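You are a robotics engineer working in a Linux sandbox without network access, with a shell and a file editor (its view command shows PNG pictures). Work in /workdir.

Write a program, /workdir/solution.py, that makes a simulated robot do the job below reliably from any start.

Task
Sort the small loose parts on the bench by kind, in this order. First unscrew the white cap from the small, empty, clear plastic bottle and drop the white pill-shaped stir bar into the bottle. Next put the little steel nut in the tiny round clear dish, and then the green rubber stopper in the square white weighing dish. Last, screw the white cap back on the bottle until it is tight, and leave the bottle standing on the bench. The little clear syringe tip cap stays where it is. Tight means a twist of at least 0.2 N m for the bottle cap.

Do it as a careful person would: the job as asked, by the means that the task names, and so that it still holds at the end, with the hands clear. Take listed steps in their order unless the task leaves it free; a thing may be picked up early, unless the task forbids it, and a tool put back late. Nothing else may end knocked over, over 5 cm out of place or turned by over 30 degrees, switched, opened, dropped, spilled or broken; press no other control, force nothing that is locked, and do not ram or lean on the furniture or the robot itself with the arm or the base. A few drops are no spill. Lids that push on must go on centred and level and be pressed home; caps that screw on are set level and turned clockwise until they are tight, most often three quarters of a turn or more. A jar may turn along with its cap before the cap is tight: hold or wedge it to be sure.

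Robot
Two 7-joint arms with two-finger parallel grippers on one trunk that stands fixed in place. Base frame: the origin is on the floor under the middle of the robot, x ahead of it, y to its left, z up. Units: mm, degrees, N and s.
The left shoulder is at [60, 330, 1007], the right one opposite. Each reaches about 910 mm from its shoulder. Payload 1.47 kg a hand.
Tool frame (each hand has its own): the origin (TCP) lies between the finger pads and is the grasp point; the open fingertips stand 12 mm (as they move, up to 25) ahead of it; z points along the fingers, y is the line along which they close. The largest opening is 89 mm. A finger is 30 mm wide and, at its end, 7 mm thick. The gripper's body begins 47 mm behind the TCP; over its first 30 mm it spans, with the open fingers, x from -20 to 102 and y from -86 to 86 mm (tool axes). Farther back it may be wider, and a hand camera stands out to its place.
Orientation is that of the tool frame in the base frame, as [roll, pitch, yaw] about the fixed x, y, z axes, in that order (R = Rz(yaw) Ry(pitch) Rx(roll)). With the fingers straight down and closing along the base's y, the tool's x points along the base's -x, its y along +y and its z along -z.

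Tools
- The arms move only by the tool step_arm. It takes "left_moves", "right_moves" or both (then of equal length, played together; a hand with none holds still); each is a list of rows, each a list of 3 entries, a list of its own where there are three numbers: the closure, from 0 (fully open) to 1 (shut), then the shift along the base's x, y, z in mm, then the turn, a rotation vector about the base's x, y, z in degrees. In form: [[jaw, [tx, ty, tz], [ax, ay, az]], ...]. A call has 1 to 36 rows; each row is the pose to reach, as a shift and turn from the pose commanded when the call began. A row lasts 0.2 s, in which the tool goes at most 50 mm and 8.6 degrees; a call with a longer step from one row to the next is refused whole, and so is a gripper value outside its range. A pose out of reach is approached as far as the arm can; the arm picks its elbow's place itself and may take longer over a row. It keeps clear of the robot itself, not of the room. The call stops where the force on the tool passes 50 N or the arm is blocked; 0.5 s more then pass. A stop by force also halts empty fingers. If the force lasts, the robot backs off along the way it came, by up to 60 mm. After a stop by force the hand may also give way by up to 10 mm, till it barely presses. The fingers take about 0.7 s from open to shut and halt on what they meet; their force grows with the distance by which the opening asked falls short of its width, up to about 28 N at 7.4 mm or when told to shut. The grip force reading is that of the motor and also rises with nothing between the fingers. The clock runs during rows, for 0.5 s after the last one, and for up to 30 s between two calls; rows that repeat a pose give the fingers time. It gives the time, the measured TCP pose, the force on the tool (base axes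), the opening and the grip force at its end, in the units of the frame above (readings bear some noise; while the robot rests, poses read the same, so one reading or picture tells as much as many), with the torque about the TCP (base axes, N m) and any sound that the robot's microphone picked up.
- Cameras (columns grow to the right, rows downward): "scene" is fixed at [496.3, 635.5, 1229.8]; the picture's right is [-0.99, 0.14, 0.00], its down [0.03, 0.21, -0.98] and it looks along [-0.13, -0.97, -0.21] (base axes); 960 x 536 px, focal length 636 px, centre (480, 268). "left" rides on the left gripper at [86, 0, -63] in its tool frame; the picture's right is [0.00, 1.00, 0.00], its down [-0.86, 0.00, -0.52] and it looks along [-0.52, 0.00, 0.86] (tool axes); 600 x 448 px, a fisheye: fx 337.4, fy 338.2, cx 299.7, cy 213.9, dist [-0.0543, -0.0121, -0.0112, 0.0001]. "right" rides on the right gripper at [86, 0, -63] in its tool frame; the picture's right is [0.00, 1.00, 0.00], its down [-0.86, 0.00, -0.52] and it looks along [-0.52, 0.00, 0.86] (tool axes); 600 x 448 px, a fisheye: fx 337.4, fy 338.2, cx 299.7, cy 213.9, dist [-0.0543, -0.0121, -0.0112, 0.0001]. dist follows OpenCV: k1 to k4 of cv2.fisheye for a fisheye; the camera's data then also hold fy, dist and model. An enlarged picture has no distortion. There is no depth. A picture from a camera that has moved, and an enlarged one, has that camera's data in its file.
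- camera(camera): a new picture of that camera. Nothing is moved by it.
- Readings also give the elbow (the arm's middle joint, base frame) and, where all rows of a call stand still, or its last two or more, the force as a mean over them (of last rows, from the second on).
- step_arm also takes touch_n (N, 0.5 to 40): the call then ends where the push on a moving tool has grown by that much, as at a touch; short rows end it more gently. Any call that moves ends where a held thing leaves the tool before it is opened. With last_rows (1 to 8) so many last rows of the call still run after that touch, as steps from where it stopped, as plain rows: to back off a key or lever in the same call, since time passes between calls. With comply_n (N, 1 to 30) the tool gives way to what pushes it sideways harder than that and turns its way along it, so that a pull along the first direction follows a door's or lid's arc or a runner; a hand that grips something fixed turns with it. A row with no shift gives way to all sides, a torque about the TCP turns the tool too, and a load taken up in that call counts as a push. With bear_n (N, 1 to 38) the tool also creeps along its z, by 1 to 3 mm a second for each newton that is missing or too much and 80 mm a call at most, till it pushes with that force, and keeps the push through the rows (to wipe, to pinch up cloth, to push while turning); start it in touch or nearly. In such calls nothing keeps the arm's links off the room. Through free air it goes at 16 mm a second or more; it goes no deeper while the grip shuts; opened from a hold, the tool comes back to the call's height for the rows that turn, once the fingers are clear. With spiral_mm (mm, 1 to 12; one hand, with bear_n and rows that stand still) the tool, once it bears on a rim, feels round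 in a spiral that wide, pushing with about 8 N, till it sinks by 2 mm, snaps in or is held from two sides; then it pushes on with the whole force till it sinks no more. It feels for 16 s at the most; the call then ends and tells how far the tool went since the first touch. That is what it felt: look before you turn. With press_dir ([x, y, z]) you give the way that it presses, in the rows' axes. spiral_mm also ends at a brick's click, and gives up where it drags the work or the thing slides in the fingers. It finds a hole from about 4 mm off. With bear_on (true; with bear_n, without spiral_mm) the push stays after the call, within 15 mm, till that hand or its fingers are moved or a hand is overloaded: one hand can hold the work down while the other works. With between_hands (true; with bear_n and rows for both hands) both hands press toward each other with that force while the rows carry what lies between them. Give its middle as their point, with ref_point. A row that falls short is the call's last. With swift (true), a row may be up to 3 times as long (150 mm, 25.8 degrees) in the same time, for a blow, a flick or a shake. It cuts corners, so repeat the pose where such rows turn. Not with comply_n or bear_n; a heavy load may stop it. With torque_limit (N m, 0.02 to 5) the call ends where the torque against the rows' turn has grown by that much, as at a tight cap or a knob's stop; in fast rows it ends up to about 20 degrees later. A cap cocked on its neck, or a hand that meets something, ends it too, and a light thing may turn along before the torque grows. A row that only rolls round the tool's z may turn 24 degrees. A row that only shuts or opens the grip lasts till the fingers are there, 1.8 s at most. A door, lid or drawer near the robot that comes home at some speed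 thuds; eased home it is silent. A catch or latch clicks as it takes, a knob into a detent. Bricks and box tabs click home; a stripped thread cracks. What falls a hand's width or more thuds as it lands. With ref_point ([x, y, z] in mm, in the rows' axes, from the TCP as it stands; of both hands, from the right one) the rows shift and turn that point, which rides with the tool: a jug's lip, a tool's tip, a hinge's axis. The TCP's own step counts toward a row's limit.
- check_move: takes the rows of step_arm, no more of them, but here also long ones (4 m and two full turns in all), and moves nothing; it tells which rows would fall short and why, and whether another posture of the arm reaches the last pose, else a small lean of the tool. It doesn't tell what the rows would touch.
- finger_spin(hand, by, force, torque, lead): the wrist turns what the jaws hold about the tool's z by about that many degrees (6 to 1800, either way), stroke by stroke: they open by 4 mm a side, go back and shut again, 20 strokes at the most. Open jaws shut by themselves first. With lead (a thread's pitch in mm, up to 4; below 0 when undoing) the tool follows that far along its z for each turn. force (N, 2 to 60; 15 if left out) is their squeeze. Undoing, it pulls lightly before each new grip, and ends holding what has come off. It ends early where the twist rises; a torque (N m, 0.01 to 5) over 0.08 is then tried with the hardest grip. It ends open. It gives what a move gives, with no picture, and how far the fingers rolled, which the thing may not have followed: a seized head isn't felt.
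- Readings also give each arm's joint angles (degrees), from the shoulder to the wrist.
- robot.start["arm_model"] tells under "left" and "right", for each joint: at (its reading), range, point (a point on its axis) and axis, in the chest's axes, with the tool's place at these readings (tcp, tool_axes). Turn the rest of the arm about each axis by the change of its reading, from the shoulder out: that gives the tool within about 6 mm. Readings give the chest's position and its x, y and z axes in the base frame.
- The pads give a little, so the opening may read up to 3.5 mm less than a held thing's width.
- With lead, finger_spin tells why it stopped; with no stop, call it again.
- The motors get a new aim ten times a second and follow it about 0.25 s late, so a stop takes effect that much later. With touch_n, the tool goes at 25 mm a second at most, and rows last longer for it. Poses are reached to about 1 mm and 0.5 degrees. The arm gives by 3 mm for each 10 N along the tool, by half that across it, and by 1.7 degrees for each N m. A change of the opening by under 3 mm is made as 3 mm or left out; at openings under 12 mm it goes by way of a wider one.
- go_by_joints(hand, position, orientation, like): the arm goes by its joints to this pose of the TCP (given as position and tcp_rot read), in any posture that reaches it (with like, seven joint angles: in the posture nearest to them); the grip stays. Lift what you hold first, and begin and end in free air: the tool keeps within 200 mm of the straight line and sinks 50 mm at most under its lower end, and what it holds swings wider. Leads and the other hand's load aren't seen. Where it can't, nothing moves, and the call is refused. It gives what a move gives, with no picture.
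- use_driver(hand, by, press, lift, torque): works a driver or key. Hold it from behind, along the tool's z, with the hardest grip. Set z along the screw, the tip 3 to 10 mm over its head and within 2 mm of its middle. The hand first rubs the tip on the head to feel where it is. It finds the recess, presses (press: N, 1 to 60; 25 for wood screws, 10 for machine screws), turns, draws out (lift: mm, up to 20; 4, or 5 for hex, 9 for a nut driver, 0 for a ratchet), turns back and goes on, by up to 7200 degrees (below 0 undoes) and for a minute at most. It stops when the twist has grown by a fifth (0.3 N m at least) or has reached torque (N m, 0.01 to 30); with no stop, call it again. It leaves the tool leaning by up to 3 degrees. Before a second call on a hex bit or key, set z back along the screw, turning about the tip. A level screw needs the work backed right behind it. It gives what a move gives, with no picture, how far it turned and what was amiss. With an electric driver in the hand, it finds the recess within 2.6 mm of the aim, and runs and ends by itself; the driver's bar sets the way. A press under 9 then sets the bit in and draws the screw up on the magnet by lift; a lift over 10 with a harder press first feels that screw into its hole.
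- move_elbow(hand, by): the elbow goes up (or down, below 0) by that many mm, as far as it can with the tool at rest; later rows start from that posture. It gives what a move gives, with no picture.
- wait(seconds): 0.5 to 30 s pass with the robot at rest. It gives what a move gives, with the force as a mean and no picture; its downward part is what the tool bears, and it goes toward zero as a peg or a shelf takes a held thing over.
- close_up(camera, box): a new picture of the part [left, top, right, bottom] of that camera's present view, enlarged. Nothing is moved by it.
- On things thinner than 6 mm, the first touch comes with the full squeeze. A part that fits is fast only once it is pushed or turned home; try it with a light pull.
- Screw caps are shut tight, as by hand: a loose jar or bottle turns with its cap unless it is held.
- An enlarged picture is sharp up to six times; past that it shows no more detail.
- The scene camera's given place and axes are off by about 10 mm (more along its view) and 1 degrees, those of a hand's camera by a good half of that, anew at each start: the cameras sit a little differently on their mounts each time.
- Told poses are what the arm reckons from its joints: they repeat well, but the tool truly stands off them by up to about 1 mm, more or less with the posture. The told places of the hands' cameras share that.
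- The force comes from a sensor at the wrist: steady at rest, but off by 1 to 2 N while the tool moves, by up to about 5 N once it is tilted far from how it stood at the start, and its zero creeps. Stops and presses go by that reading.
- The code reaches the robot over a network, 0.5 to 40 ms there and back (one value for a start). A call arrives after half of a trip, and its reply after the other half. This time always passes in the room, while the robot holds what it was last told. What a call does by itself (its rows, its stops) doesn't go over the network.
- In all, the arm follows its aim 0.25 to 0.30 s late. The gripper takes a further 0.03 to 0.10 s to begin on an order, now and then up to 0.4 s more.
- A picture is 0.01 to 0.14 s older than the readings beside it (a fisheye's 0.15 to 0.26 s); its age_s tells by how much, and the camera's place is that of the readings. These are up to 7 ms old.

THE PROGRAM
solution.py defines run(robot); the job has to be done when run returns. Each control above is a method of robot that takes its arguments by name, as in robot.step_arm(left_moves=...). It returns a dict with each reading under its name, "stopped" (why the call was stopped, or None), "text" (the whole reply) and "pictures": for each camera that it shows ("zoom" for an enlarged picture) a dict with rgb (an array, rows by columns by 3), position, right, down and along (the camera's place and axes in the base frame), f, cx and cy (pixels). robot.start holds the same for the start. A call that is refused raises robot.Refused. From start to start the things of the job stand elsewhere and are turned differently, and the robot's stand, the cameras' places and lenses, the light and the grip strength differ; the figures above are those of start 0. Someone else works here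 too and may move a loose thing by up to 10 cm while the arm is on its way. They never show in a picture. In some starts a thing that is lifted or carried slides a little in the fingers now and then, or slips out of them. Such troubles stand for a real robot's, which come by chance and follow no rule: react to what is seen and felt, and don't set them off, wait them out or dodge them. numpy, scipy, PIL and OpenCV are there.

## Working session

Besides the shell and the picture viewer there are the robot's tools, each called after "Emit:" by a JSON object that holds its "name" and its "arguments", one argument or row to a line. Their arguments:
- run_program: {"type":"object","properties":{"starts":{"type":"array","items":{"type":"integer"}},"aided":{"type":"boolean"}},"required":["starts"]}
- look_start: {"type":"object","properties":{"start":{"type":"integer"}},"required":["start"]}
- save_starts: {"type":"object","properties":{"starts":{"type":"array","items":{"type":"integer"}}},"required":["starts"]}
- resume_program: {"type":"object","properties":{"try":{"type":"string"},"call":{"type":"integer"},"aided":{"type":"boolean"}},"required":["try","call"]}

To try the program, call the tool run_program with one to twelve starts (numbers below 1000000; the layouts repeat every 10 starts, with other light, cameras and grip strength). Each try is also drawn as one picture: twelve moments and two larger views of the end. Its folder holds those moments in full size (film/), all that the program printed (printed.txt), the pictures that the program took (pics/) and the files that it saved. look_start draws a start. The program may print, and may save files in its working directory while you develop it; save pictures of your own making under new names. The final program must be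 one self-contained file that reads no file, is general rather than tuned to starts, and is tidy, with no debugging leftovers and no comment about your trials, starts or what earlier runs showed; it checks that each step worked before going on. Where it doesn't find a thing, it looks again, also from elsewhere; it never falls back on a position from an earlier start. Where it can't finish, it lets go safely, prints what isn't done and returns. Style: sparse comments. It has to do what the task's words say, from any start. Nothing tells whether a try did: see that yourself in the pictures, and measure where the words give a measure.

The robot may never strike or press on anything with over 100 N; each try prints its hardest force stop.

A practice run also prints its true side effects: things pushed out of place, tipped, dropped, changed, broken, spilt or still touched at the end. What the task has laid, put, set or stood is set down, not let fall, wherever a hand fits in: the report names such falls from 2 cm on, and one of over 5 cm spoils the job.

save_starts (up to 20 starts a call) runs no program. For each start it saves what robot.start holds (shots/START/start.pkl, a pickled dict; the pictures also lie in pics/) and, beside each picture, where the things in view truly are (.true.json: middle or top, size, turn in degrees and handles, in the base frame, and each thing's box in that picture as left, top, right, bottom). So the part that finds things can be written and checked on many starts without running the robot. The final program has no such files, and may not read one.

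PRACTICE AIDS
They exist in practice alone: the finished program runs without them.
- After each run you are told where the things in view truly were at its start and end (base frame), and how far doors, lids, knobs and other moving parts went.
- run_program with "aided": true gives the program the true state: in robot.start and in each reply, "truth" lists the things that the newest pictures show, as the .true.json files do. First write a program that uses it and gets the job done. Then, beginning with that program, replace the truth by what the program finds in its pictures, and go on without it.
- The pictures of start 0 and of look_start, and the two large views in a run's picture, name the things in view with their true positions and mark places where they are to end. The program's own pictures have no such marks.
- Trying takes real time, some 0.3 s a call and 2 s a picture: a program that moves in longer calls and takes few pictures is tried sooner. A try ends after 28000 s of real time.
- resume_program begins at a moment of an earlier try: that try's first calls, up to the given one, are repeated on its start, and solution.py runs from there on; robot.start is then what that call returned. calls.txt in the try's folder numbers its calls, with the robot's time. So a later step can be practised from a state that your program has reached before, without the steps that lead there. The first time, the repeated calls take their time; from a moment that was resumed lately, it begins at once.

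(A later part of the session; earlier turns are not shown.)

Emit:
{"name": "run_program", "arguments": {
  "starts": [214,224,211,212,213,215,216,217,218,219,210]
}}

```text
start 214: the program ran to its end; ended at 321 s after 192 calls; force stops 0; side effects: none; picture: runs/027_start214/film.png
truly, at the start (base frame, mm): plastic bottle middle [548.0, -162.0, 954.0], turned -68.0 degrees; magnetic stir bar middle [722.0, 56.0, 904.0], turned -78.0 degrees; steel nut middle [532.0, 54.0, 902.0], turned 54.0 degrees; small clear dish middle [599.0, 64.0, 903.0], turned -92.0 degrees; rubber stopper middle [510.0, 128.0, 918.0], turned 144.0 degrees; weighing dish middle [686.0, -73.0, 913.0], turned 37.0 degrees; bottle cap middle [548.0, -162.0, 1002.0], turned -68.0 degrees; tube cap middle [541.0, 360.0, 993.0], turned -110.0 degrees
truly, at the end (base frame, mm): plastic bottle middle [551.0, -161.0, 954.0], turned -65.0 degrees; magnetic stir bar middle [537.0, -152.0, 908.0], turned 138.0 degrees; steel nut middle [599.0, 66.0, 906.0], turned 42.0 degrees; small clear dish middle [599.0, 65.0, 903.0], turned -92.0 degrees; rubber stopper middle [684.0, -74.0, 922.0], turned -166.0 degrees; weighing dish middle [686.0, -73.0, 913.0], turned 37.0 degrees; tube cap middle [541.0, 360.0, 993.0], turned -110.0 degrees; sample tube middle [541.0, 360.0, 948.0], turned -110.0 degrees; glass beaker middle [608.0, 413.0, 945.0], turned -115.0 degrees; tweezers arm middle [515.0, -530.0, 905.0], turned to -0.0 degrees (shut 0.0, open 3.0); tweezers middle [515.0, -538.0, 901.0], turned -93.0 degrees; syringe tip cap middle [590.0, 178.0, 908.0], turned -90.0 degrees; rate key middle [714.0, 343.0, 945.0], slid to -0.0 (shut 0.0, open 2.0);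 volume key middle [714.0, 319.0, 945.0], slid to -0.0 (shut 0.0, open 2.0); stop key middle [714.0, 295.0, 945.0], slid to -0.0 (shut 0.0, open 2.0); run key middle [714.0, 271.0, 945.0], slid to -0.0 (shut 0.0, open 2.0)
truly, parts that move: tweezers arm turns from 0 (shut) to 3 (open) degrees: -0 at the start, -0 to -0 on the way, -0 at the end; rate key slides from 0 (shut) to 2 (open) mm: -0 at the start, -0 to -0 on the way, -0 at the end; volume key slides from 0 (shut) to 2 (open) mm: -0 at the start, -0 to -0 on the way, -0 at the end; stop key slides from 0 (shut) to 2 (open) mm: -0 at the start, -0 to -0 on the way, -0 at the end; run key slides from 0 (shut) to 2 (open) mm: -0 at the start, -0 to -0 on the way, -0 at the end; microtube lid turns from 0 (shut) to 130 (open) degrees: -0 at the start, -0 to -0 on the way, -0 at the end; microtube lid turns from 0 (shut) to 130 (open) degrees: -0 at the start, -0 to -0 on the way, -0 at the end; microtube lid turns from 0 (shut) to 130 (open) degrees: -0 at the start, -0 to -0 on the way, -0 at the end
All done.

start 224: the program ran to its end; ended at 327 s after 194 calls; force stops 0; side effects: none; picture: runs/027_start224/film.png
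truly, at the start (base frame, mm): plastic bottle middle [548.0, -162.0, 954.0], turned -68.0 degrees; magnetic stir bar middle [722.0, 56.0, 904.0], turned -78.0 degrees; steel nut middle [532.0, 54.0, 902.0], turned 54.0 degrees; small clear dish middle [599.0, 64.0, 903.0], turned -92.0 degrees; rubber stopper middle [510.0, 128.0, 918.0], turned 144.0 degrees; weighing dish middle [686.0, -73.0, 913.0], turned 37.0 degrees; bottle cap middle [548.0, -162.0, 1002.0], turned -68.0 degrees
truly, at the end (base frame, mm): plastic bottle middle [549.0, -158.0, 954.0], turned -65.0 degrees; steel nut middle [599.0, 64.0, 906.0], turned 39.0 degrees; small clear dish middle [599.0, 64.0, 903.0], turned -92.0 degrees; rubber stopper middle [686.0, -74.0, 922.0], turned -166.0 degrees; weighing dish middle [686.0, -73.0, 913.0], turned 37.0 degrees; tube cap middle [541.0, 360.0, 993.0], turned -110.0 degrees; sample tube middle [541.0, 360.0, 948.0], turned -110.0 degrees; glass beaker middle [608.0, 413.0, 945.0], turned -115.0 degrees; tweezers arm middle [515.0, -530.0, 905.0], turned to -0.0 degrees (shut 0.0, open 3.0); tweezers middle [515.0, -538.0, 901.0], turned -93.0 degrees; syringe tip cap middle [590.0, 178.0, 908.0], turned -90.0 degrees; volume key middle [714.0, 319.0, 945.0], slid to -0.0 (shut 0.0, open 2.0); stop key middle [714.0, 295.0, 945.0], slid to -0.0 (shut 0.0, open 2.0); run key middle [714.0, 271.0, 945.0], slid to -0.0 (shut 0.0, open 2.0); space key middle [681.0, -520.0, 918.0], slid to -0.0 (shut 0.0, open 1.0); bottle cap middle [549.0, -158.0, 1002.0], turned -29.0 degrees
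truly, parts that move: tweezers arm turns from 0 (shut) to 3 (open) degrees: -0 at the start, -0 to -0 on the way, -0 at the end; rate key slides from 0 (shut) to 2 (open) mm: -0 at the start, -0 to -0 on the way, -0 at the end; volume key slides from 0 (shut) to 2 (open) mm: -0 at the start, -0 to -0 on the way, -0 at the end; stop key slides from 0 (shut) to 2 (open) mm: -0 at the start, -0 to -0 on the way, -0 at the end; run key slides from 0 (shut) to 2 (open) mm: -0 at the start, -0 to -0 on the way, -0 at the end; microtube lid turns from 0 (shut) to 130 (open) degrees: -0 at the start, -0 to -0 on the way, -0 at the end; microtube lid turns from 0 (shut) to 130 (open) degrees: -0 at the start, -0 to -0 on the way, -0 at the end; microtube lid turns from 0 (shut) to 130 (open) degrees: -0 at the start, -0 to -0 on the way, -0 at the end
All done.

start 211: the program ran to its end; ended at 336 s after 193 calls; force stops 0; side effects: none; picture: runs/027_start211/film.png
truly, at the start (base frame, mm): plastic bottle middle [591.0, -176.0, 954.0], turned -67.0 degrees; magnetic stir bar middle [492.0, 177.0, 904.0], turned -110.0 degrees; steel nut middle [476.0, 334.0, 902.0], turned -66.0 degrees; small clear dish middle [489.0, -194.0, 903.0], turned 52.0 degrees; rubber stopper middle [477.0, -118.0, 918.0], turned 153.0 degrees; weighing dish middle [514.0, -293.0, 913.0], turned 99.0 degrees; tube cap middle [491.0, 260.0, 993.0], turned -110.0 degrees; sample tube middle [491.0, 260.0, 948.0], turned -110.0 degrees; bottle cap middle [591.0, -176.0, 1002.0], turned -67.0 degrees; syringe tip cap middle [540.0, 78.0, 908.0], turned -90.0 degrees; glass beaker middle [558.0, 313.0, 945.0], turned -115.0 degrees; run key middle [664.0, 171.0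, 945.0], slid to -0.0 (shut 0.0, open 2.0); stop key middle [664.0, 195.0, 945.0], slid to -0.0 (shut 0.0, open 2.0); volume key middle [664.0, 219.0, 945.0], slid to -0.0 (shut 0.0, open 2.0); rate key middle [664.0, 243.0, 945.0], slid to -0.0 (shut 0.0, open 2.0)
truly, at the end (base frame, mm): plastic bottle middle [591.0, -176.0, 954.0], turned -68.0 degrees; magnetic stir bar middle [578.0, -182.0, 908.0], turned 10.0 degrees; steel nut middle [490.0, -194.0, 906.0], turned 17.0 degrees; small clear dish middle [489.0, -194.0, 903.0], turned 52.0 degrees; rubber stopper middle [514.0, -294.0, 922.0], turned 153.0 degrees; weighing dish middle [514.0, -293.0, 913.0], turned 99.0 degrees; tube cap middle [491.0, 260.0, 993.0], turned -110.0 degrees; sample tube middle [491.0, 260.0, 948.0], turned -110.0 degrees; glass beaker middle [558.0, 313.0, 945.0], turned -115.0 degrees; tweezers arm middle [465.0, -630.0, 905.0], turned to -0.0 degrees (shut 0.0, open 3.0); tweezers middle [465.0, -638.0, 901.0], turned -93.0 degrees; rate key middle [664.0, 243.0, 945.0], slid to -0.0 (shut 0.0, open 2.0); measuring cup middle [692.0, 455.0, 919.0], turned -90.0 degrees; volume key middle [664.0, 219.0, 945.0], slid to -0.0 (shut 0.0, open 2.0); stop key middle [664.0, 195.0, 945.0], slid to -0.0 (shut 0.0, open 2.0); z key middle [648.0, -535.0, 918.0], slid to -0.0 (shut 0.0, open 1.0)
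truly, parts that move: run key slides from 0 (shut) to 2 (open) mm: -0 at the start, -0 to -0 on the way, -0 at the end; stop key slides from 0 (shut) to 2 (open) mm: -0 at the start, -0 to -0 on the way, -0 at the end; volume key slides from 0 (shut) to 2 (open) mm: -0 at the start, -0 to -0 on the way, -0 at the end; rate key slides from 0 (shut) to 2 (open) mm: -0 at the start, -0 to -0 on the way, -0 at the end; tweezers arm turns from 0 (shut) to 3 (open) degrees: -0 at the start, -0 to -0 on the way, -0 at the end; z key slides from 0 (shut) to 1 (open) mm: -0 at the start, -0 to -0 on the way, -0 at the end; microtube lid turns from 0 (shut) to 130 (open) degrees: -0 at the start, -0 to -0 on the way, -0 at the end; microtube lid turns from 0 (shut) to 130 (open) degrees: -0 at the start, -0 to -0 on the way, -0 at the end
All done.

start 212: the program ran to its end; ended at 337 s after 194 calls; force stops 0; side effects: none; picture: runs/027_start212/film.png
truly, at the start (base frame, mm): plastic bottle middle [604.0, -112.0, 954.0], turned -5.0 degrees; magnetic stir bar middle [439.0, 166.0, 904.0], turned 100.0 degrees; steel nut middle [418.0, 68.0, 902.0], turned -178.0 degrees; small clear dish middle [575.0, 42.0, 903.0], turned 86.0 degrees; rubber stopper middle [574.0, -21.0, 918.0], turned 108.0 degrees; weighing dish middle [581.0, -223.0, 913.0], turned 13.0 degrees; bottle cap middle [604.0, -112.0, 1002.0], turned -5.0 degrees; tube cap middle [491.0, 310.0, 993.0], turned -110.0 degrees
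truly, at the end (base frame, mm): plastic bottle middle [605.0, -112.0, 954.0], turned -5.0 degrees; magnetic stir bar middle [591.0, -120.0, 908.0], turned -143.0 degrees; steel nut middle [574.0, 41.0, 906.0], turned 165.0 degrees; small clear dish middle [575.0, 42.0, 903.0], turned 86.0 degrees; rubber stopper middle [581.0, -224.0, 922.0], turned 128.0 degrees; weighing dish middle [582.0, -223.0, 913.0], turned 13.0 degrees; tube cap middle [491.0, 310.0, 993.0], turned -110.0 degrees; sample tube middle [491.0, 310.0, 948.0], turned -110.0 degrees; glass beaker middle [558.0, 363.0, 945.0], turned -115.0 degrees; tweezers arm middle [465.0, -580.0, 905.0], turned to -0.0 degrees (shut 0.0, open 3.0); tweezers middle [465.0, -588.0, 901.0], turned -93.0 degrees; rate key middle [664.0, 293.0, 945.0], slid to -0.0 (shut 0.0, open 2.0); volume key middle [664.0, 269.0, 945.0], slid to -0.0 (shut 0.0, open 2.0); stop key middle [664.0, 245.0, 945.0], slid to -0.0 (shut 0.0, open 2.0); run key middle [664.0, 221.0, 945.0], slid to -0.0 (shut 0.0, open 2.0); syringe tip cap middle [540.0, 128.0, 908.0], turned -90.0 degrees
truly, parts that move: tweezers arm turns from 0 (shut) to 3 (open) degrees: -0 at the start, -0 to -0 on the way, -0 at the end; rate key slides from 0 (shut) to 2 (open) mm: -0 at the start, -0 to -0 on the way, -0 at the end; volume key slides from 0 (shut) to 2 (open) mm: -0 at the start, -0 to -0 on the way, -0 at the end; stop key slides from 0 (shut) to 2 (open) mm: -0 at the start, -0 to -0 on the way, -0 at the end; run key slides from 0 (shut) to 2 (open) mm: -0 at the start, -0 to -0 on the way, -0 at the end; microtube lid turns from 0 (shut) to 130 (open) degrees: -0 at the start, -0 to -0 on the way, -0 at the end; microtube lid turns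 from 0 (shut) to 130 (open) degrees: -0 at the start, -0 to -0 on the way, -0 at the end; microtube lid turns from 0 (shut) to 130 (open) degrees: -0 at the start, -0 to -0 on the way, -0 at the end
All done.

start 213: the program ran to its end; ended at 333 s after 192 calls; force stops 0; side effects: none; picture: runs/027_start213/film.png
truly, at the start (base frame, mm): plastic bottle middle [480.0, -59.0, 954.0], turned 93.0 degrees; magnetic stir bar middle [534.0, 220.0, 904.0], turned 160.0 degrees; steel nut middle [536.0, 408.0, 902.0], turned 62.0 degrees; small clear dish middle [656.0, -34.0, 903.0], turned -123.0 degrees; rubber stopper middle [542.0, 12.0, 918.0], turned -29.0 degrees; weighing dish middle [568.0, -172.0, 913.0], turned 92.0 degrees; bottle cap middle [480.0, -59.0, 1002.0], turned 93.0 degrees; tube cap middle [541.0, 310.0, 993.0], turned -110.0 degrees
truly, at the end (base frame, mm): plastic bottle middle [481.0, -59.0, 954.0], turned 92.0 degrees; steel nut middle [655.0, -33.0, 906.0], turned -140.0 degrees; small clear dish middle [656.0, -34.0, 903.0], turned -123.0 degrees; rubber stopper middle [569.0, -173.0, 922.0], turned -32.0 degrees; weighing dish middle [568.0, -172.0, 913.0], turned 92.0 degrees; tube cap middle [541.0, 310.0, 993.0], turned -110.0 degrees; sample tube middle [541.0, 310.0, 948.0], turned -110.0 degrees; glass beaker middle [608.0, 363.0, 945.0], turned -115.0 degrees; tweezers arm middle [515.0, -580.0, 905.0], turned to -0.0 degrees (shut 0.0, open 3.0); tweezers middle [515.0, -588.0, 901.0], turned -93.0 degrees; rate key middle [714.0, 293.0, 945.0], slid to -0.0 (shut 0.0, open 2.0); volume key middle [714.0, 269.0, 945.0], slid to -0.0 (shut 0.0, open 2.0); stop key middle [714.0,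 245.0, 945.0], slid to -0.0 (shut 0.0, open 2.0); syringe tip cap middle [590.0, 128.0, 908.0], turned -90.0 degrees; run key middle [714.0, 221.0, 945.0], slid to -0.0 (shut 0.0, open 2.0); space key middle [681.0, -570.0, 918.0], slid to -0.0 (shut 0.0, open 1.0)
truly, parts that move: tweezers arm turns from 0 (shut) to 3 (open) degrees: -0 at the start, -0 to -0 on the way, -0 at the end; rate key slides from 0 (shut) to 2 (open) mm: -0 at the start, -0 to -0 on the way, -0 at the end; volume key slides from 0 (shut) to 2 (open) mm: -0 at the start, -0 to -0 on the way, -0 at the end; stop key slides from 0 (shut) to 2 (open) mm: -0 at the start, -0 to -0 on the way, -0 at the end; run key slides from 0 (shut) to 2 (open) mm: -0 at the start, -0 to -0 on the way, -0 at the end; microtube lid turns from 0 (shut) to 130 (open) degrees: -0 at the start, -0 to -0 on the way, -0 at the end; microtube lid turns from 0 (shut) to 130 (open) degrees: -0 at the start, -0 to -0 on the way, -0 at the end; microtube lid turns from 0 (shut) to 130 (open) degrees: -0 at the start, -0 to -0 on the way, -0 at the end
All done.

start 215: the program ran to its end; ended at 341 s after 210 calls; force stops 0; side effects: none; picture: runs/027_start215/film.png
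truly, at the start (base frame, mm): plastic bottle middle [635.0, -88.0, 954.0], turned 116.0 degrees; magnetic stir bar middle [527.0, 165.0, 904.0], turned 48.0 degrees; steel nut middle [482.0, 245.0, 902.0], turned 57.0 degrees; small clear dish middle [506.0, -11.0, 903.0], turned -82.0 degrees; rubber stopper middle [497.0, -193.0, 918.0], turned 61.0 degrees; weighing dish middle [493.0, -360.0, 913.0], turned -104.0 degrees; tube cap middle [541.0, 310.0, 993.0], turned -110.0 degrees; syringe tip cap middle [590.0, 128.0, 908.0], turned -90.0 degrees; sample tube middle [541.0, 310.0, 948.0], turned -110.0 degrees; bottle cap middle [635.0, -88.0, 1002.0], turned 116.0 degrees; glass beaker middle [608.0, 363.0, 945.0], turned -115.0 degrees; run key middle [714.0, 221.0, 945.0], slid to -0.0 (shut 0.0, open 2.0); stop key middle [714.0, 245.0, 945.0], slid to -0.0 (shut 0.0, open 2.0)
truly, at the end (base frame, mm): plastic bottle middle [635.0, -89.0, 954.0], turned 115.0 degrees; magnetic stir bar middle [623.0, -95.0, 908.0], turned 10.0 degrees; steel nut middle [506.0, -11.0, 906.0], turned 64.0 degrees; small clear dish middle [506.0, -11.0, 903.0], turned -82.0 degrees; rubber stopper middle [493.0, -359.0, 922.0], turned 61.0 degrees; weighing dish middle [493.0, -360.0, 913.0], turned -104.0 degrees; tube cap middle [541.0, 310.0, 993.0], turned -110.0 degrees; sample tube middle [541.0, 310.0, 948.0], turned -110.0 degrees; glass beaker middle [608.0, 363.0, 945.0], turned -115.0 degrees; tweezers arm middle [515.0, -580.0, 905.0], turned to -0.0 degrees (shut 0.0, open 3.0); tweezers middle [515.0, -588.0, 901.0], turned -93.0 degrees; rate key middle [714.0, 293.0, 945.0], slid to -0.0 (shut 0.0, open 2.0); volume key middle [714.0, 269.0, 945.0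], slid to -0.0 (shut 0.0, open 2.0); stop key middle [714.0, 245.0, 945.0], slid to -0.0 (shut 0.0, open 2.0); syringe tip cap middle [590.0, 128.0, 908.0], turned -90.0 degrees; run key middle [714.0, 221.0, 945.0], slid to -0.0 (shut 0.0, open 2.0)
truly, parts that move: run key slides from 0 (shut) to 2 (open) mm: -0 at the start, -0 to -0 on the way, -0 at the end; stop key slides from 0 (shut) to 2 (open) mm: -0 at the start, -0 to -0 on the way, -0 at the end; tweezers arm turns from 0 (shut) to 3 (open) degrees: -0 at the start, -0 to -0 on the way, -0 at the end; rate key slides from 0 (shut) to 2 (open) mm: -0 at the start, -0 to -0 on the way, -0 at the end; volume key slides from 0 (shut) to 2 (open) mm: -0 at the start, -0 to -0 on the way, -0 at the end; microtube lid turns from 0 (shut) to 130 (open) degrees: -0 at the start, -0 to -0 on the way, -0 at the end; microtube lid turns from 0 (shut) to 130 (open) degrees: -0 at the start, -0 to -0 on the way, -0 at the end; microtube lid turns from 0 (shut) to 130 (open) degrees: -0 at the start, -0 to -0 on the way, -0 at the end
the nut slipped out; trying again
All done.

start 216: the program ran to its end; ended at 554 s after 297 calls; force stops 0; side effects: clear bottle/cap tipped; picture: runs/027_start216/film.png
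truly, at the start (base frame, mm): plastic bottle middle [553.0, -168.0, 954.0], turned 103.0 degrees; magnetic stir bar middle [649.0, 78.0, 904.0], turned 109.0 degrees; steel nut middle [527.0, 176.0, 902.0], turned -176.0 degrees; small clear dish middle [671.0, -99.0, 903.0], turned 75.0 degrees; rubber stopper middle [505.0, 9.0, 918.0], turned 150.0 degrees; weighing dish middle [558.0, -294.0, 913.0], turned -127.0 degrees; bottle cap middle [553.0, -168.0, 1002.0], turned 103.0 degrees; tube cap middle [541.0, 310.0, 993.0], turned -110.0 degrees
truly, at the end (base frame, mm): plastic bottle middle [558.0, -171.0, 954.0], turned 102.0 degrees; magnetic stir bar middle [544.0, -162.0, 908.0], turned -45.0 degrees; steel nut middle [670.0, -99.0, 906.0], turned 167.0 degrees; small clear dish middle [671.0, -99.0, 903.0], turned 75.0 degrees; rubber stopper middle [558.0, -294.0, 922.0], turned 153.0 degrees; weighing dish middle [559.0, -294.0, 913.0], turned -127.0 degrees; tube cap middle [541.0, 310.0, 993.0], turned -110.0 degrees; sample tube middle [541.0, 310.0, 948.0], turned -110.0 degrees; glass beaker middle [608.0, 363.0, 945.0], turned -115.0 degrees; tweezers arm middle [515.0, -580.0, 905.0], turned to -0.0 degrees (shut 0.0, open 3.0); tweezers middle [515.0, -588.0, 901.0], turned -93.0 degrees; rate key middle [714.0, 293.0, 945.0], slid to -0.0 (shut 0.0, open 2.0); volume key middle [714.0, 269.0, 945.0], slid to -0.0 (shut 0.0, open 2.0); stop key middle [714.0, 245.0, 945.0], slid to -0.0 (shut 0.0, open 2.0); syringe tip cap middle [590.0, 128.0, 908.0], turned -90.0 degrees; run key middle [714.0, 221.0, 945.0], slid to -0.0 (shut 0.0, open 2.0)
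truly, parts that move: tweezers arm turns from 0 (shut) to 3 (open) degrees: -0 at the start, -0 to -0 on the way, -0 at the end; rate key slides from 0 (shut) to 2 (open) mm: -0 at the start, -0 to -0 on the way, -0 at the end; volume key slides from 0 (shut) to 2 (open) mm: -0 at the start, -0 to -0 on the way, -0 at the end; stop key slides from 0 (shut) to 2 (open) mm: -0 at the start, -0 to -0 on the way, -0 at the end; run key slides from 0 (shut) to 2 (open) mm: -0 at the start, -0 to -0 on the way, -0 at the end; microtube lid turns from 0 (shut) to 130 (open) degrees: -0 at the start, -0 to -0 on the way, -0 at the end; microtube lid turns from 0 (shut) to 130 (open) degrees: -0 at the start, -0 to -0 on the way, -0 at the end; microtube lid turns from 0 (shut) to 130 (open) degrees: -0 at the start, -0 to -0 on the way, -0 at the end
the cap slipped out; trying again
the neck is bare; trying again
the cap was not seen in its place; trying again
the cap was not seen in its place; trying again
the cap was not seen in its place; trying again
the cap was not seen in its place; trying again
the cap was not seen in its place; trying again
the cap was not seen in its place; trying again
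the cap has moved; trying again
the cap has moved; trying again
Could not screw the cap back on: too many tries.
Not done: screw the cap back on.

start 217: the program ran to its end; ended at 313 s after 190 calls; force stops 0; side effects: none; picture: runs/027_start217/film.png
truly, at the start (base frame, mm): plastic bottle middle [479.0, -129.0, 954.0], turned -168.0 degrees; magnetic stir bar middle [561.0, 181.0, 904.0], turned -129.0 degrees; steel nut middle [494.0, 98.0, 902.0], turned 111.0 degrees; small clear dish middle [523.0, -32.0, 903.0], turned -56.0 degrees; rubber stopper middle [536.0, 42.0, 918.0], turned 129.0 degrees; weighing dish middle [675.0, -142.0, 913.0], turned 106.0 degrees; bottle cap middle [479.0, -129.0, 1002.0], turned -168.0 degrees; tube cap middle [541.0, 310.0, 993.0], turned -110.0 degrees
truly, at the end (base frame, mm): plastic bottle middle [480.0, -130.0, 954.0], turned -169.0 degrees; steel nut middle [522.0, -32.0, 906.0], turned 101.0 degrees; small clear dish middle [523.0, -32.0, 903.0], turned -56.0 degrees; rubber stopper middle [675.0, -142.0, 922.0], turned 159.0 degrees; weighing dish middle [675.0, -142.0, 913.0], turned 106.0 degrees; tube cap middle [541.0, 310.0, 993.0], turned -110.0 degrees; sample tube middle [541.0, 310.0, 948.0], turned -110.0 degrees; glass beaker middle [608.0, 363.0, 945.0], turned -115.0 degrees; tweezers arm middle [515.0, -580.0, 905.0], turned to -0.0 degrees (shut 0.0, open 3.0); tweezers middle [515.0, -588.0, 901.0], turned -93.0 degrees; rate key middle [714.0, 293.0, 945.0], slid to -0.0 (shut 0.0, open 2.0); volume key middle [714.0, 269.0, 945.0], slid to -0.0 (shut 0.0, open 2.0); stop key middle [714.0, 245.0, 945.0], slid to -0.0 (shut 0.0, open 2.0); syringe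 tip cap middle [590.0, 128.0, 908.0], turned -90.0 degrees; run key middle [714.0, 221.0, 945.0], slid to -0.0 (shut 0.0, open 2.0); bottle cap middle [480.0, -130.0, 1002.0], turned -153.0 degrees
truly, parts that move: tweezers arm turns from 0 (shut) to 3 (open) degrees: -0 at the start, -0 to -0 on the way, -0 at the end; rate key slides from 0 (shut) to 2 (open) mm: -0 at the start, -0 to -0 on the way, -0 at the end; volume key slides from 0 (shut) to 2 (open) mm: -0 at the start, -0 to -0 on the way, -0 at the end; stop key slides from 0 (shut) to 2 (open) mm: -0 at the start, -0 to -0 on the way, -0 at the end; run key slides from 0 (shut) to 2 (open) mm: -0 at the start, -0 to -0 on the way, -0 at the end; microtube lid turns from 0 (shut) to 130 (open) degrees: -0 at the start, -0 to -0 on the way, -0 at the end; microtube lid turns from 0 (shut) to 130 (open) degrees: -0 at the start, -0 to -0 on the way, -0 at the end; microtube lid turns from 0 (shut) to 130 (open) degrees: -0 at the start, -0 to -0 on the way, -0 at the end
All done.

start 218: the program ran to its end; ended at 330 s after 193 calls; force stops 0; side effects: none; picture: runs/027_start218/film.png
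truly, at the start (base frame, mm): plastic bottle middle [494.0, -125.0, 954.0], turned -171.0 degrees; magnetic stir bar middle [489.0, 150.0, 904.0], turned -12.0 degrees; steel nut middle [615.0, 392.0, 902.0], turned -58.0 degrees; small clear dish middle [612.0, 7.0, 903.0], turned -160.0 degrees; rubber stopper middle [646.0, -52.0, 918.0], turned 114.0 degrees; weighing dish middle [510.0, -271.0, 913.0], turned 60.0 degrees; bottle cap middle [494.0, -125.0, 1002.0], turned -171.0 degrees; tube cap middle [541.0, 260.0, 993.0], turned -110.0 degrees; sample tube middle [541.0, 260.0, 948.0], turned -110.0 degrees; syringe tip cap middle [590.0, 78.0, 908.0], turned -90.0 degrees; glass beaker middle [608.0, 313.0, 945.0], turned -115.0 degrees
truly, at the end (base frame, mm): plastic bottle middle [494.0, -129.0, 954.0], turned -172.0 degrees; magnetic stir bar middle [489.0, -129.0, 913.0], turned 8.0 degrees; steel nut middle [611.0, 8.0, 906.0], turned -46.0 degrees; small clear dish middle [612.0, 7.0, 903.0], turned -160.0 degrees; rubber stopper middle [510.0, -270.0, 922.0], turned 104.0 degrees; weighing dish middle [510.0, -271.0, 913.0], turned 60.0 degrees; tube cap middle [541.0, 260.0, 993.0], turned -110.0 degrees; sample tube middle [541.0, 260.0, 948.0], turned -110.0 degrees; glass beaker middle [608.0, 313.0, 945.0], turned -115.0 degrees; tweezers arm middle [515.0, -630.0, 905.0], turned to -0.0 degrees (shut 0.0, open 3.0); tweezers middle [515.0, -638.0, 901.0], turned -93.0 degrees; rate key middle [714.0, 243.0, 945.0], slid to -0.0 (shut 0.0, open 2.0); volume key middle [714.0, 219.0, 945.0], slid to -0.0 (shut 0.0, open 2.0); measuring cup middle [742.0, 455.0, 919.0], turned -90.0 degrees; stop key middle [714.0, 195.0, 945.0], slid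 to -0.0 (shut 0.0, open 2.0); bottle cap middle [494.0, -129.0, 1002.0], turned -165.0 degrees
truly, parts that move: tweezers arm turns from 0 (shut) to 3 (open) degrees: -0 at the start, -0 to -0 on the way, -0 at the end; rate key slides from 0 (shut) to 2 (open) mm: -0 at the start, -0 to -0 on the way, -0 at the end; volume key slides from 0 (shut) to 2 (open) mm: -0 at the start, -0 to -0 on the way, -0 at the end; stop key slides from 0 (shut) to 2 (open) mm: -0 at the start, -0 to -0 on the way, -0 at the end; run key slides from 0 (shut) to 2 (open) mm: -0 at the start, -0 to -0 on the way, -0 at the end; microtube lid turns from 0 (shut) to 130 (open) degrees: -0 at the start, -0 to -0 on the way, -0 at the end; microtube lid turns from 0 (shut) to 130 (open) degrees: -0 at the start, -0 to -0 on the way, -0 at the end; microtube lid turns from 0 (shut) to 130 (open) degrees: -0 at the start, -0 to -0 on the way, -0 at the end
All done.

start 219: the program ran to its end; ended at 346 s after 199 calls; force stops 0; side effects: none; picture: runs/027_start219/film.png
truly, at the start (base frame, mm): plastic bottle middle [434.0, -252.0, 954.0], turned 175.0 degrees; magnetic stir bar middle [581.0, -19.0, 904.0], turned -152.0 degrees; steel nut middle [479.0, 464.0, 902.0], turned -92.0 degrees; small clear dish middle [537.0, 93.0, 903.0], turned -115.0 degrees; rubber stopper middle [444.0, 26.0, 918.0], turned -32.0 degrees; weighing dish middle [587.0, -199.0, 913.0], turned 97.0 degrees; tube cap middle [491.0, 360.0, 993.0], turned -110.0 degrees; bottle cap middle [434.0, -252.0, 1002.0], turned 175.0 degrees; syringe tip cap middle [540.0, 178.0, 908.0], turned -90.0 degrees; sample tube middle [491.0, 360.0, 948.0], turned -110.0 degrees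; run key middle [664.0, 271.0, 945.0], slid to -0.0 (shut 0.0, open 2.0); glass beaker middle [558.0, 413.0, 945.0], turned -115.0 degrees; stop key middle [664.0, 295.0, 945.0], slid to -0.0 (shut 0.0, open 2.0); volume key middle [664.0, 319.0, 945.0], slid to -0.0 (shut 0.0, open 2.0); pump power switch middle [700.0, 158.0, 932.0], turned to 12.0 degrees (shut -12.0, open 12.0)
truly, at the end (base frame, mm): plastic bottle middle [435.0, -252.0, 954.0], turned 174.0 degrees; magnetic stir bar middle [429.0, -253.0, 913.0], turned 167.0 degrees; steel nut middle [536.0, 91.0, 906.0], turned 1.0 degrees; small clear dish middle [537.0, 93.0, 903.0], turned -115.0 degrees; rubber stopper middle [585.0, -199.0, 922.0], turned -30.0 degrees; weighing dish middle [587.0, -199.0, 913.0], turned 97.0 degrees; tube cap middle [491.0, 360.0, 993.0], turned -110.0 degrees; sample tube middle [491.0, 360.0, 948.0], turned -110.0 degrees; glass beaker middle [558.0, 413.0, 945.0], turned -115.0 degrees; tweezers arm middle [465.0, -530.0, 905.0], turned to -0.0 degrees (shut 0.0, open 3.0); tweezers middle [465.0, -538.0, 901.0], turned -93.0 degrees; bottle cap middle [435.0, -252.0, 1002.0], turned -93.0 degrees; rate key middle [664.0, 343.0, 945.0], slid to -0.0 (shut 0.0, open 2.0); volume key middle [664.0, 319.0, 945.0], slid to -0.0 (shut 0.0, open 2.0); stop key middle [664.0, 295.0, 945.0], slid to -0.0 (shut 0.0, open 2.0); syringe tip cap middle [540.0, 178.0, 908.0], turned -90.0 degrees
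truly, parts that move: run key slides from 0 (shut) to 2 (open) mm: -0 at the start, -0 to -0 on the way, -0 at the end; stop key slides from 0 (shut) to 2 (open) mm: -0 at the start, -0 to -0 on the way, -0 at the end; volume key slides from 0 (shut) to 2 (open) mm: -0 at the start, -0 to -0 on the way, -0 at the end; pump power switch turns from -12 (shut) to 12 (open) degrees: 12 at the start, 12 to 12 on the way, 12 at the end; tweezers arm turns from 0 (shut) to 3 (open) degrees: -0 at the start, -0 to -0 on the way, -0 at the end; rate key slides from 0 (shut) to 2 (open) mm: -0 at the start, -0 to -0 on the way, -0 at the end; microtube lid turns from 0 (shut) to 130 (open) degrees: -0 at the start, -0 to -0 on the way, -0 at the end; microtube lid turns from 0 (shut) to 130 (open) degrees: -0 at the start, -0 to -0 on the way, -0 at the end
All done.

start 210: the program ran to its end; ended at 333 s after 195 calls; force stops 0; side effects: none; picture: runs/027_start210/film.png
truly, at the start (base frame, mm): plastic bottle middle [449.0, -271.0, 954.0], turned 160.0 degrees; magnetic stir bar middle [540.0, -90.0, 904.0], turned -4.0 degrees; steel nut middle [561.0, 76.0, 902.0], turned 168.0 degrees; small clear dish middle [500.0, 31.0, 903.0], turned -115.0 degrees; rubber stopper middle [597.0, -102.0, 918.0], turned 109.0 degrees; weighing dish middle [511.0, -171.0, 913.0], turned -82.0 degrees; bottle cap middle [449.0, -271.0, 1002.0], turned 160.0 degrees; syringe tip cap middle [540.0, 128.0, 908.0], turned -90.0 degrees; tube cap middle [491.0, 310.0, 993.0], turned -110.0 degrees; sample tube middle [491.0, 310.0, 948.0], turned -110.0 degrees
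truly, at the end (base frame, mm): plastic bottle middle [450.0, -272.0, 954.0], turned 160.0 degrees; magnetic stir bar middle [458.0, -268.0, 908.0], turned 10.0 degrees; steel nut middle [500.0, 30.0, 906.0], turned -134.0 degrees; small clear dish middle [500.0, 31.0, 903.0], turned -115.0 degrees; rubber stopper middle [512.0, -168.0, 922.0], turned 107.0 degrees; weighing dish middle [511.0, -171.0, 913.0], turned -82.0 degrees; tube cap middle [491.0, 310.0, 993.0], turned -110.0 degrees; sample tube middle [491.0, 310.0, 948.0], turned -110.0 degrees; glass beaker middle [558.0, 363.0, 945.0], turned -115.0 degrees; bottle cap middle [450.0, -272.0, 1002.0], turned 156.0 degrees; tweezers arm middle [465.0, -580.0, 905.0], turned to -0.0 degrees (shut 0.0, open 3.0); tweezers middle [465.0, -588.0, 901.0], turned -92.0 degrees; syringe tip cap middle [540.0, 128.0, 908.0], turned -90.0 degrees; measuring cup middle [692.0, 505.0, 919.0], turned -90.0 degrees; space key middle [631.0, -570.0, 918.0], slid to -0.0 (shut 0.0, open 1.0); z key middle [648.0, -485.0, 918.0], slid to -0.0 (shut 0.0, open 1.0)
truly, parts that move: tweezers arm turns from 0 (shut) to 3 (open) degrees: -0 at the start, -0 to -0 on the way, -0 at the end; space key slides from 0 (shut) to 1 (open) mm: -0 at the start, -0 to -0 on the way, -0 at the end; z key slides from 0 (shut) to 1 (open) mm: -0 at the start, -0 to -0 on the way, -0 at the end; microtube lid turns from 0 (shut) to 130 (open) degrees: -0 at the start, -0 to -0 on the way, -0 at the end; microtube lid turns from 0 (shut) to 130 (open) degrees: -0 at the start, -0 to -0 on the way, -0 at the end; microtube lid turns from 0 (shut) to 130 (open) degrees: -0 at the start, -0 to -0 on the way, -0 at the end; rate key slides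 from 0 (shut) to 2 (open) mm: -0 at the start, -0 to -0 on the way, -0 at the end; volume key slides from 0 (shut) to 2 (open) mm: -0 at the start, -0 to -0 on the way, -0 at the end
All done.
```

```bash
cd /workdir && python3 dg.py 027 | cut -c1-200 | head -50; grep -n "screw_on" runs/027_start216/trace.txt | head -1; awk '/^screw_on/{f=1} f' runs/027_start216/trace.txt | cut -c1-150 | head -75
```

```text
== 027_start210 calls 195 capped bottle.49 bar.52 bottle.33 nut.56 dish.44 stopper.69 tray.65 cap.57
== 027_start211 calls 193 capped bottle.49 bar.66 bottle.35 nut.49 dish.70 stopper.67 tray.58 cap.53
== 027_start212 calls 194 capped bottle.48 bar.65 bottle.35 nut.35 dish.51 stopper.66 tray.70 cap.57
== 027_start213 calls 192 capped bottle.51 bar.57 bottle.37 nut.47 dish.68 stopper.68 tray.68 cap.53
== 027_start214 calls 192 capped bottle.50 bar.61 bottle.37 nut.55 dish.61 stopper.69 tray.71 cap.57
== 027_start215 calls 210 capped bottle.44 bar.53 bottle.37 nut.54 dish.62 stopper.69 tray.67 cap.51
   95 !!! the nut slipped out
   173 over_bottle() force [-2.5, -1.5, 9.0]
== 027_start216 calls 297 capped bottle.55 cap.36 bar.55 bottle.48 nut.59 dish.59 stopper.67 tray.66
   56 !!! the cap slipped out
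  #14 sight(r,capped bottle) half 12 -> NONE
   65 !!! the neck is bare
  #32 sight(r,cap) half 110 -> NONE
   163 !!! the cap was not seen in its place
  #35 sight(r,cap) half 110 -> NONE
   182 !!! the cap was not seen in its place
  #38 sight(r,cap) half 110 -> NONE
   201 !!! the cap was not seen in its place
  #41 sight(r,cap) half 110 -> NONE
   220 !!! the cap was not seen in its place
  #44 sight(r,cap) half 110 -> NONE
   239 !!! the cap was not seen in its place
  #47 sight(r,cap) half 110 -> NONE
   ... 3 more
== 027_start217 calls 190 capped bottle.50 bar.66 bottle.32 nut.59 dish.61 stopper.69 tray.71 cap.59
== 027_start218 calls 193 capped bottle.51 bar.62 bottle.34 nut.39 dish.39 stopper.66 tray.69 cap.62
== 027_start219 calls 199 capped bottle.48 bar.50 bottle.31 nut.39 dish.55 stopper.67 tray.71 cap.46
== 027_start224 calls 194 capped bottle.52 bar.60 bottle.39 nut.58 dish.70 stopper.68 tray.73 cap.59
147:screw_on()
screw_on()
seat_cap()
hold_bottle()
    147 t240.3 st r [329.6, -499.7, 1179.7] az90 ln0 g34.0 F[-0.2, -0.1, -0.2] Tz0.0   
    148 t241.9 st l [388.9, 275.3, 1154.2] az-60 ln0 g88.8 F[0.3, 0.4, -0.1] Tz0.0   
    149 t245.9 go l [547.2, -166.8, 1143.5] az-15 ln80 g88.8 F[-1.9, 1.3, 1.7] Tz-0.11   
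    150 t246.9 st l [547.5, -166.4, 1079.6] az-15 ln80 g88.8 F[-2.4, 1.2, 1.8] Tz-0.07   
  #31 sight(l,bottle) half 40 -> moved 0.3 score 0.48 [ 554.8 -168.6] upright turn 0
    153 t248.9 st l [547.1, -165.6, 1054.6] az-15 ln80 g88.8 F[-2.0, 1.0, 1.2] Tz-0.07   
    154 t253.5 st l [547.3, -165.8, 954.2] az-15 ln80 g88.8 F[-2.1, 1.0, 1.5] Tz-0.07 {'touch_n': 5}  
    155 t254.9 st l [547.4, -165.8, 954.6] az-15 ln80 g58.0 F[-2.1, 1.0, 1.5] Tz-0.08   
pick(r,cap)
    156 t257.8 st l [547.4, -165.8, 954.5] az-15 ln80 g88.8 F[-2.0, 1.2, 1.5] Tz-0.1   
    157 t259.8 st l [546.8, -166.0, 1144.6] az-15 ln80 g88.8 F[-2.0, 1.3, 1.3] Tz-0.11   
    158 t264.2 go l [399.9, 199.8, 1170.2] az-90 ln0 g88.8 F[-0.1, 0.2, -0.1] Tz0.01   
    159 t266.3 st l [379.8, 400.5, 1149.7] az-90 ln0 g88.8 F[0.1, 0.1, -0.4] Tz0.01   
    160 t269.2 st r [555.0, -167.0, 1084.9] az90 ln0 g50.0 F[-0.1, 0.0, -0.3] Tz0.01   
  #32 sight(r,cap) half 110 -> NONE
search(cap)
    163 t274.9 st r [506.3, -183.5, 1086.5] az18 ln25 g50.0 F[0.1, -0.4, 0.9] Tz0.03   
  #33 sight(r,cap) half 60 -> moved 1.2 score 0.62 [ 554.6 -168. ] upright turn 0
!!! the cap was not seen in its place
recover()
screw_on()
seat_cap()
hold_bottle()
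    166 t279.9 st r [329.6, -499.9, 1179.5] az90 ln0 g50.0 F[0.2, -0.1, -0.5] Tz0.0   
    167 t281.5 st l [389.9, 275.3, 1154.5] az-60 ln0 g88.8 F[0.3, -0.2, -0.3] Tz0.0   
    168 t285.6 go l [546.9, -166.7, 1143.7] az-15 ln80 g88.8 F[-1.9, 1.3, 1.4] Tz-0.11   
    169 t286.6 st l [547.3, -166.5, 1079.4] az-15 ln80 g88.8 F[-2.2, 1.2, 1.3] Tz-0.1   
  #34 sight(l,bottle) half 40 -> moved 1.0 score 0.48 [ 555.8 -168.4] upright turn 0
    172 t288.6 st l [547.8, -166.4, 1054.4] az-15 ln80 g88.8 F[-2.3, 0.9, 1.8] Tz-0.04   
    173 t293.2 st l [548.0, -166.7, 954.2] az-15 ln80 g88.8 F[-1.8, 1.2, 1.5] Tz-0.1 {'touch_n': 5}  
    174 t295.1 st l [548.0, -166.7, 954.1] az-15 ln80 g58.0 F[-1.7, 1.1, 1.4] Tz-0.09   
pick(r,cap)
    175 t297.8 st l [548.0, -166.7, 954.1] az-15 ln80 g88.8 F[-1.9, 1.2, 1.5] Tz-0.09   
    176 t299.7 st l [547.9, -166.3, 1144.4] az-15 ln80 g88.8 F[-1.7, 1.3, 1.2] Tz-0.13   
    177 t304.2 go l [400.0, 199.4, 1170.3] az-90 ln0 g88.8 F[0.1, 0.1, -0.2] Tz-0.01   
    178 t306.0 st l [379.6, 401.1, 1149.7] az-90 ln0 g88.8 F[0.3, 0.0, 0.2] Tz-0.01   
    179 t308.8 st r [554.1, -167.4, 1084.4] az90 ln0 g50.0 F[-0.2, 0.0, -0.2] Tz0.01   
  #35 sight(r,cap) half 110 -> NONE
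search(cap)
    182 t313.9 st r [505.4, -184.3, 1086.8] az18 ln25 g50.0 F[0.3, -0.3, 0.7] Tz0.02   
  #36 sight(r,cap) half 60 -> moved 1.0 score 0.62 [ 555.6 -168.2] upright turn 0
!!! the cap was not seen in its place
recover()
screw_on()
seat_cap()
hold_bottle()
    185 t318.6 st r [330.2, -499.5, 1179.7] az90 ln0 g50.0 F[0.1, 0.5, -0.2] Tz0.0   
    186 t320.2 st l [390.1, 274.7, 1154.4] az-60 ln0 g88.8 F[0.2, 0.3, 0.0] Tz0.0   
    187 t324.3 go l [548.0, -166.6, 1143.6] az-15 ln80 g88.8 F[-1.9, 1.1, 1.4] Tz-0.08   
    188 t325.2 st l [548.5, -166.1, 1080.2] az-15 ln80 g88.8 F[-2.1, 1.1, 2.1] Tz-0.09   
  #37 sight(l,bottle) half 40 -> moved 0.6 score 0.48 [ 556. -169.] upright turn 0
    191 t327.2 st l [548.4, -166.3, 1054.7] az-15 ln80 g88.8 F[-2.1, 1.1, 1.1] Tz-0.08   
    192 t331.8 st l [548.4, -166.8, 954.0] az-15 ln80 g88.8 F[-1.9, 1.2, 1.4] Tz-0.11 {'touch_n': 5}  
    193 t333.5 st l [548.3, -166.9, 954.0] az-15 ln80 g58.0 F[-1.9, 1.0, 1.5] Tz-0.07   
pick(r,cap)
    194 t336.0 st l [548.3, -166.9, 954.0] az-15 ln80 g88.8 F[-1.9, 1.0, 1.4] Tz-0.08   
    195 t337.9 st l [547.8, -166.4, 1144.3] az-15 ln80 g88.8 F[-1.9, 1.0, 1.0] Tz-0.08   
    196 t342.4 go l [399.9, 199.2, 1170.0] az-90 ln0 g88.8 F[-0.2, 0.1, 0.1] Tz0.0   
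    197 t344.2 st l [380.2, 401.4, 1149.8] az-90 ln0 g88.8 F[0.2, 0.2, -0.4] Tz0.0   
    198 t347.1 st r [555.5, -168.2, 1084.2] az90 ln1 g50.0 F[-0.2, -0.2, -0.5] Tz0.01   
  #38 sight(r,cap) half 110 -> NONE
search(cap)
    201 t352.3 st r [506.3, -184.8, 1087.1] az18 ln25 g50.0 F[0.6, -0.6, 0.6] Tz0.04   
  #39 sight(r,cap) half 60 -> moved 0.6 score 0.61 [ 555.8 -168.8] upright turn 0
!!! the cap was not seen in its place
recover()
screw_on()
seat_cap()
hold_bottle()
    204 t357.0 st r [329.6, -500.3, 1180.6] az90 ln0 g50.0 F[0.1, -0.2, -0.3] Tz0.0   
    205 t358.5 st l [389.6, 275.2, 1154.9] az-60 ln0 g88.8 F[0.0, 0.3, -0.4] Tz-0.01   
    206 t362.6 go l [547.9, -167.6, 1143.6] az-15 ln80 g88.8 F[-1.8, 1.3, 1.6] Tz-0.13   
```

```bash
cd /workdir && awk '/^take_cap_off/{f=1} f' runs/027_start216/trace.txt | cut -c1-190 | sed -n '28,62p'; python3 lv.py araw 3 450 027_216:14,15,33; grep -B6 -A14 "nut slipped" runs/027_start215/trace.txt | cut -c1-170
```

```text
    43 t80.9 st r [553.2, -168.5, 1024.1] az-45 ln0 g44.1 F[-0.2, 0.0, 0.3] Tz0.0   
    44 t82.1 st r [553.9, -168.5, 1023.8] az-45 ln0 g32.8 F[0.2, 0.2, 0.3] Tz0.0   
    45 t84.2 st r [553.9, -168.0, 1024.4] az15 ln0 g32.8 F[0.7, 1.0, 0.1] Tz-0.01   
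    46 t85.4 st r [553.9, -168.4, 1024.1] az15 ln0 g43.7 F[0.0, -0.1, 0.1] Tz0.0   
    47 t86.7 st r [554.1, -168.9, 1024.1] az-45 ln0 g43.7 F[0.1, -0.3, 0.2] Tz0.0   
    48 t88.1 st r [554.1, -168.8, 1024.2] az-45 ln0 g32.3 F[0.4, 0.0, 0.2] Tz0.0   
    49 t90.3 st r [554.0, -168.5, 1024.6] az15 ln0 g32.3 F[0.4, 0.8, 0.0] Tz0.0   
    50 t91.4 st r [554.0, -168.5, 1024.6] az15 ln0 g43.7 F[-0.1, 0.0, 0.0] Tz0.0   
    51 t92.9 st r [553.9, -168.7, 1024.5] az-45 ln0 g43.7 F[-0.1, -0.1, 0.1] Tz0.0   
    52 t94.0 st r [553.9, -168.7, 1024.5] az-45 ln0 g32.8 F[-0.1, -0.1, 0.2] Tz0.0   
    53 t96.2 st r [553.9, -168.2, 1025.1] az15 ln0 g32.8 F[-0.1, 0.2, 0.2] Tz0.01   
    54 t97.7 st r [553.4, -168.9, 1049.3] az15 ln0 g32.8 F[-0.2, -0.1, -0.2] Tz0.0 {'touch_n': 4}  
set_down(r)
    55 t100.9 st r [664.3, -229.8, 1000.7] az-30 ln0 g26.0 F[-0.1, -0.2, 0.0] Tz0.0   
    56 t101.3 st r [664.3, -229.8, 1000.1] az-30 ln0 g0.0 F[-0.1, 0.0, 0.0] Tz0.0  stopped in row 1 (right hand): the held thing left the tool; the commanded pose is now the measured one 
!!! the cap slipped out
recover()
    57 t102.7 st r [664.3, -229.9, 1000.2] az-30 ln0 g23.9 F[-0.1, 0.0, 0.0] Tz0.0   
    58 t104.4 st r [664.4, -229.8, 1085.0] az-30 ln0 g23.9 F[0.1, 0.0, 0.1] Tz0.0   
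unscrew()
take_cap_off()
hold_bottle()
over_bottle()
    59 t106.3 st r [553.4, -168.6, 1084.3] az-45 ln0 g48.1 F[-0.2, -0.1, 0.1] Tz0.0   
  #14 sight(r,capped bottle) half 12 -> NONE
    62 t110.5 st r [554.3, -168.5, 1021.8] az-45 ln0 g48.1 F[-0.1, -0.1, 0.0] Tz0.0 {'touch_n': 4}  
    63 t111.9 st r [554.3, -168.5, 1021.8] az-45 ln0 g44.1 F[-0.1, 0.0, -0.1] Tz0.0   
    64 t112.9 st r [554.3, -168.5, 1021.8] az-45 ln0 g44.1 F[-0.1, -0.1, 0.0] Tz0.0   
    65 t114.2 st r [554.4, -168.6, 1021.8] az-45 ln0 g22.5 F[0.5, -0.1, 0.1] Tz-0.02   
!!! the neck is bare
recover()
    66 t115.4 st r [554.4, -168.6, 1021.8] az-45 ln0 g31.3 F[0.0, 0.0, 0.1] Tz0.0   
    67 t116.8 st r [553.8, -168.7, 1084.1] az-45 ln0 g31.3 F[0.1, -0.2, -0.4] Tz0.0   
unscrew()
    68 t120.9 st r [330.2, -499.6, 1179.4] az90 ln0 g31.3 F[0.0, 0.0, 0.3] Tz0.0   
    91 t161.4 st l [481.9, 242.7, 959.7] az-90 ln0 g25.5 F[0.3, -0.1, 0.3] Tz0.0 {'touch_n': 8}  
    92 t163.7 st l [481.9, 242.9, 925.0] az-90 ln0 g25.5 F[0.1, 0.1, 0.9] Tz0.01 {'touch_n': 2} stopped in row 1 (left hand): the force on the tool changed by as much as 
    93 t164.4 st l [481.8, 242.9, 925.0] az-90 ln0 g25.5 F[0.0, -0.1, 0.5] Tz0.01   
    94 t165.8 st l [482.6, 242.8, 925.2] az-90 ln0 g12.2 F[0.5, 0.0, 0.4] Tz0.0   
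set_down(l,dish)
    95 t167.4 st l [493.8, 136.6, 973.5] az-90 ln0 g0.0 F[0.4, 0.3, 0.2] Tz0.0  stopped in row 5 (left hand): the held thing left the tool; the commanded pose is now the 
!!! the nut slipped out
recover()
    96 t168.7 st l [493.6, 136.5, 973.5] az-90 ln0 g24.1 F[0.2, 0.0, 0.2] Tz0.01   
    97 t170.5 st l [493.2, 136.9, 1085.0] az-90 ln0 g24.1 F[0.4, 0.1, 0.1] Tz0.01   
put(nut,dish)
search(nut)
    98 t173.6 st l [447.1, 157.3, 1086.2] az-24 ln25 g24.1 F[0.5, -1.2, -0.4] Tz0.06   
  #20 sight(l,nut) half 60 -> moved 59.0 score 0.54 [514.6 191.8] upright turn 0
    101 t176.6 st l [466.1, 20.0, 1086.5] az-37 ln25 g24.1 F[0.5, -1.0, -0.6] Tz0.03   
  #21 sight(l,dish) half 45 -> moved 1.8 score 0.80 [507.  -12.1] upright turn 0
pick(l,nut)
    104 t179.4 st l [514.2, 192.5, 1084.7] az-40 ln0 g26.9 F[0.4, -0.1, 0.1] Tz0.01   
  #22 sight(l,nut) half 110 -> moved 0.1 score 0.65 [514.7 191.9] upright turn 0
    107 t185.7 st l [514.6, 191.7, 974.4] az-40 ln0 g26.9 F[0.4, 0.0, 0.2] Tz0.01 {'touch_n': 8}  
  #23 sight(l,nut) half 30 -> moved 0.0 score 0.62 [514.7 191.9] upright turn 0
```

View /workdir/v/araw.png

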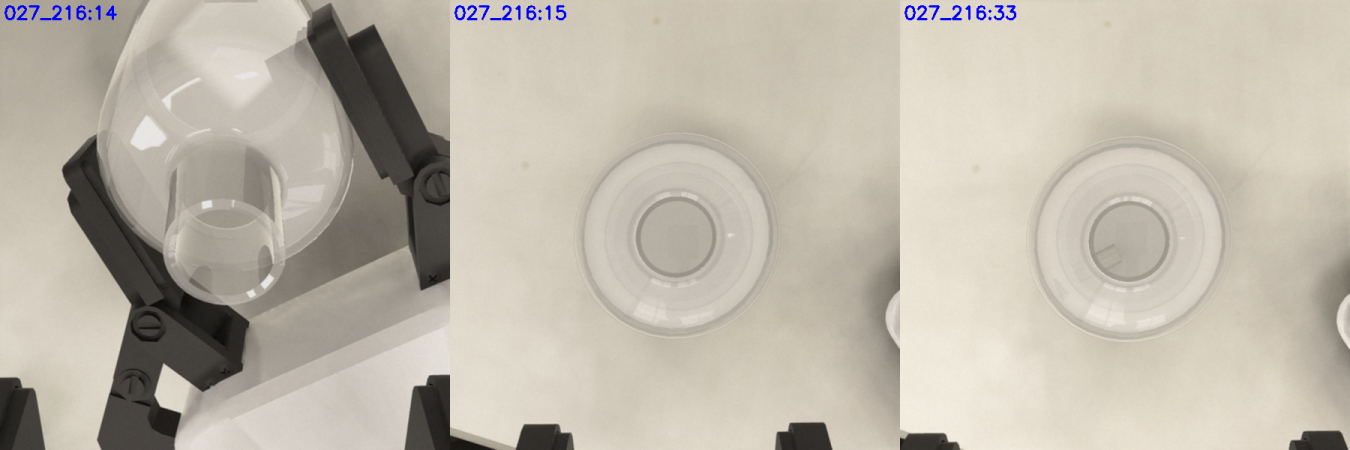

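```bash
cd /workdir && ls runs/027_start216/film && python3 - <<'EOF'
import cv2,glob,numpy as np
f=sorted(glob.glob('runs/027_start216/film/*.png'))
ims=[cv2.imread(f[i]) for i in (3,11)]; print(ims[0].shape)
cv2.imwrite('v/a.png',np.hstack([cv2.resize(i,(700,int(700*i.shape[0]/i.shape[1]))) for i in ims]))
EOF
```

```text
00_0s.png
01_50s.png
02_73s.png
03_91s.png
04_117s.png
05_149s.png
06_187s.png
07_237s.png
08_304s.png
09_363s.png
10_449s.png
11_554s.png
(400, 640, 3)
```

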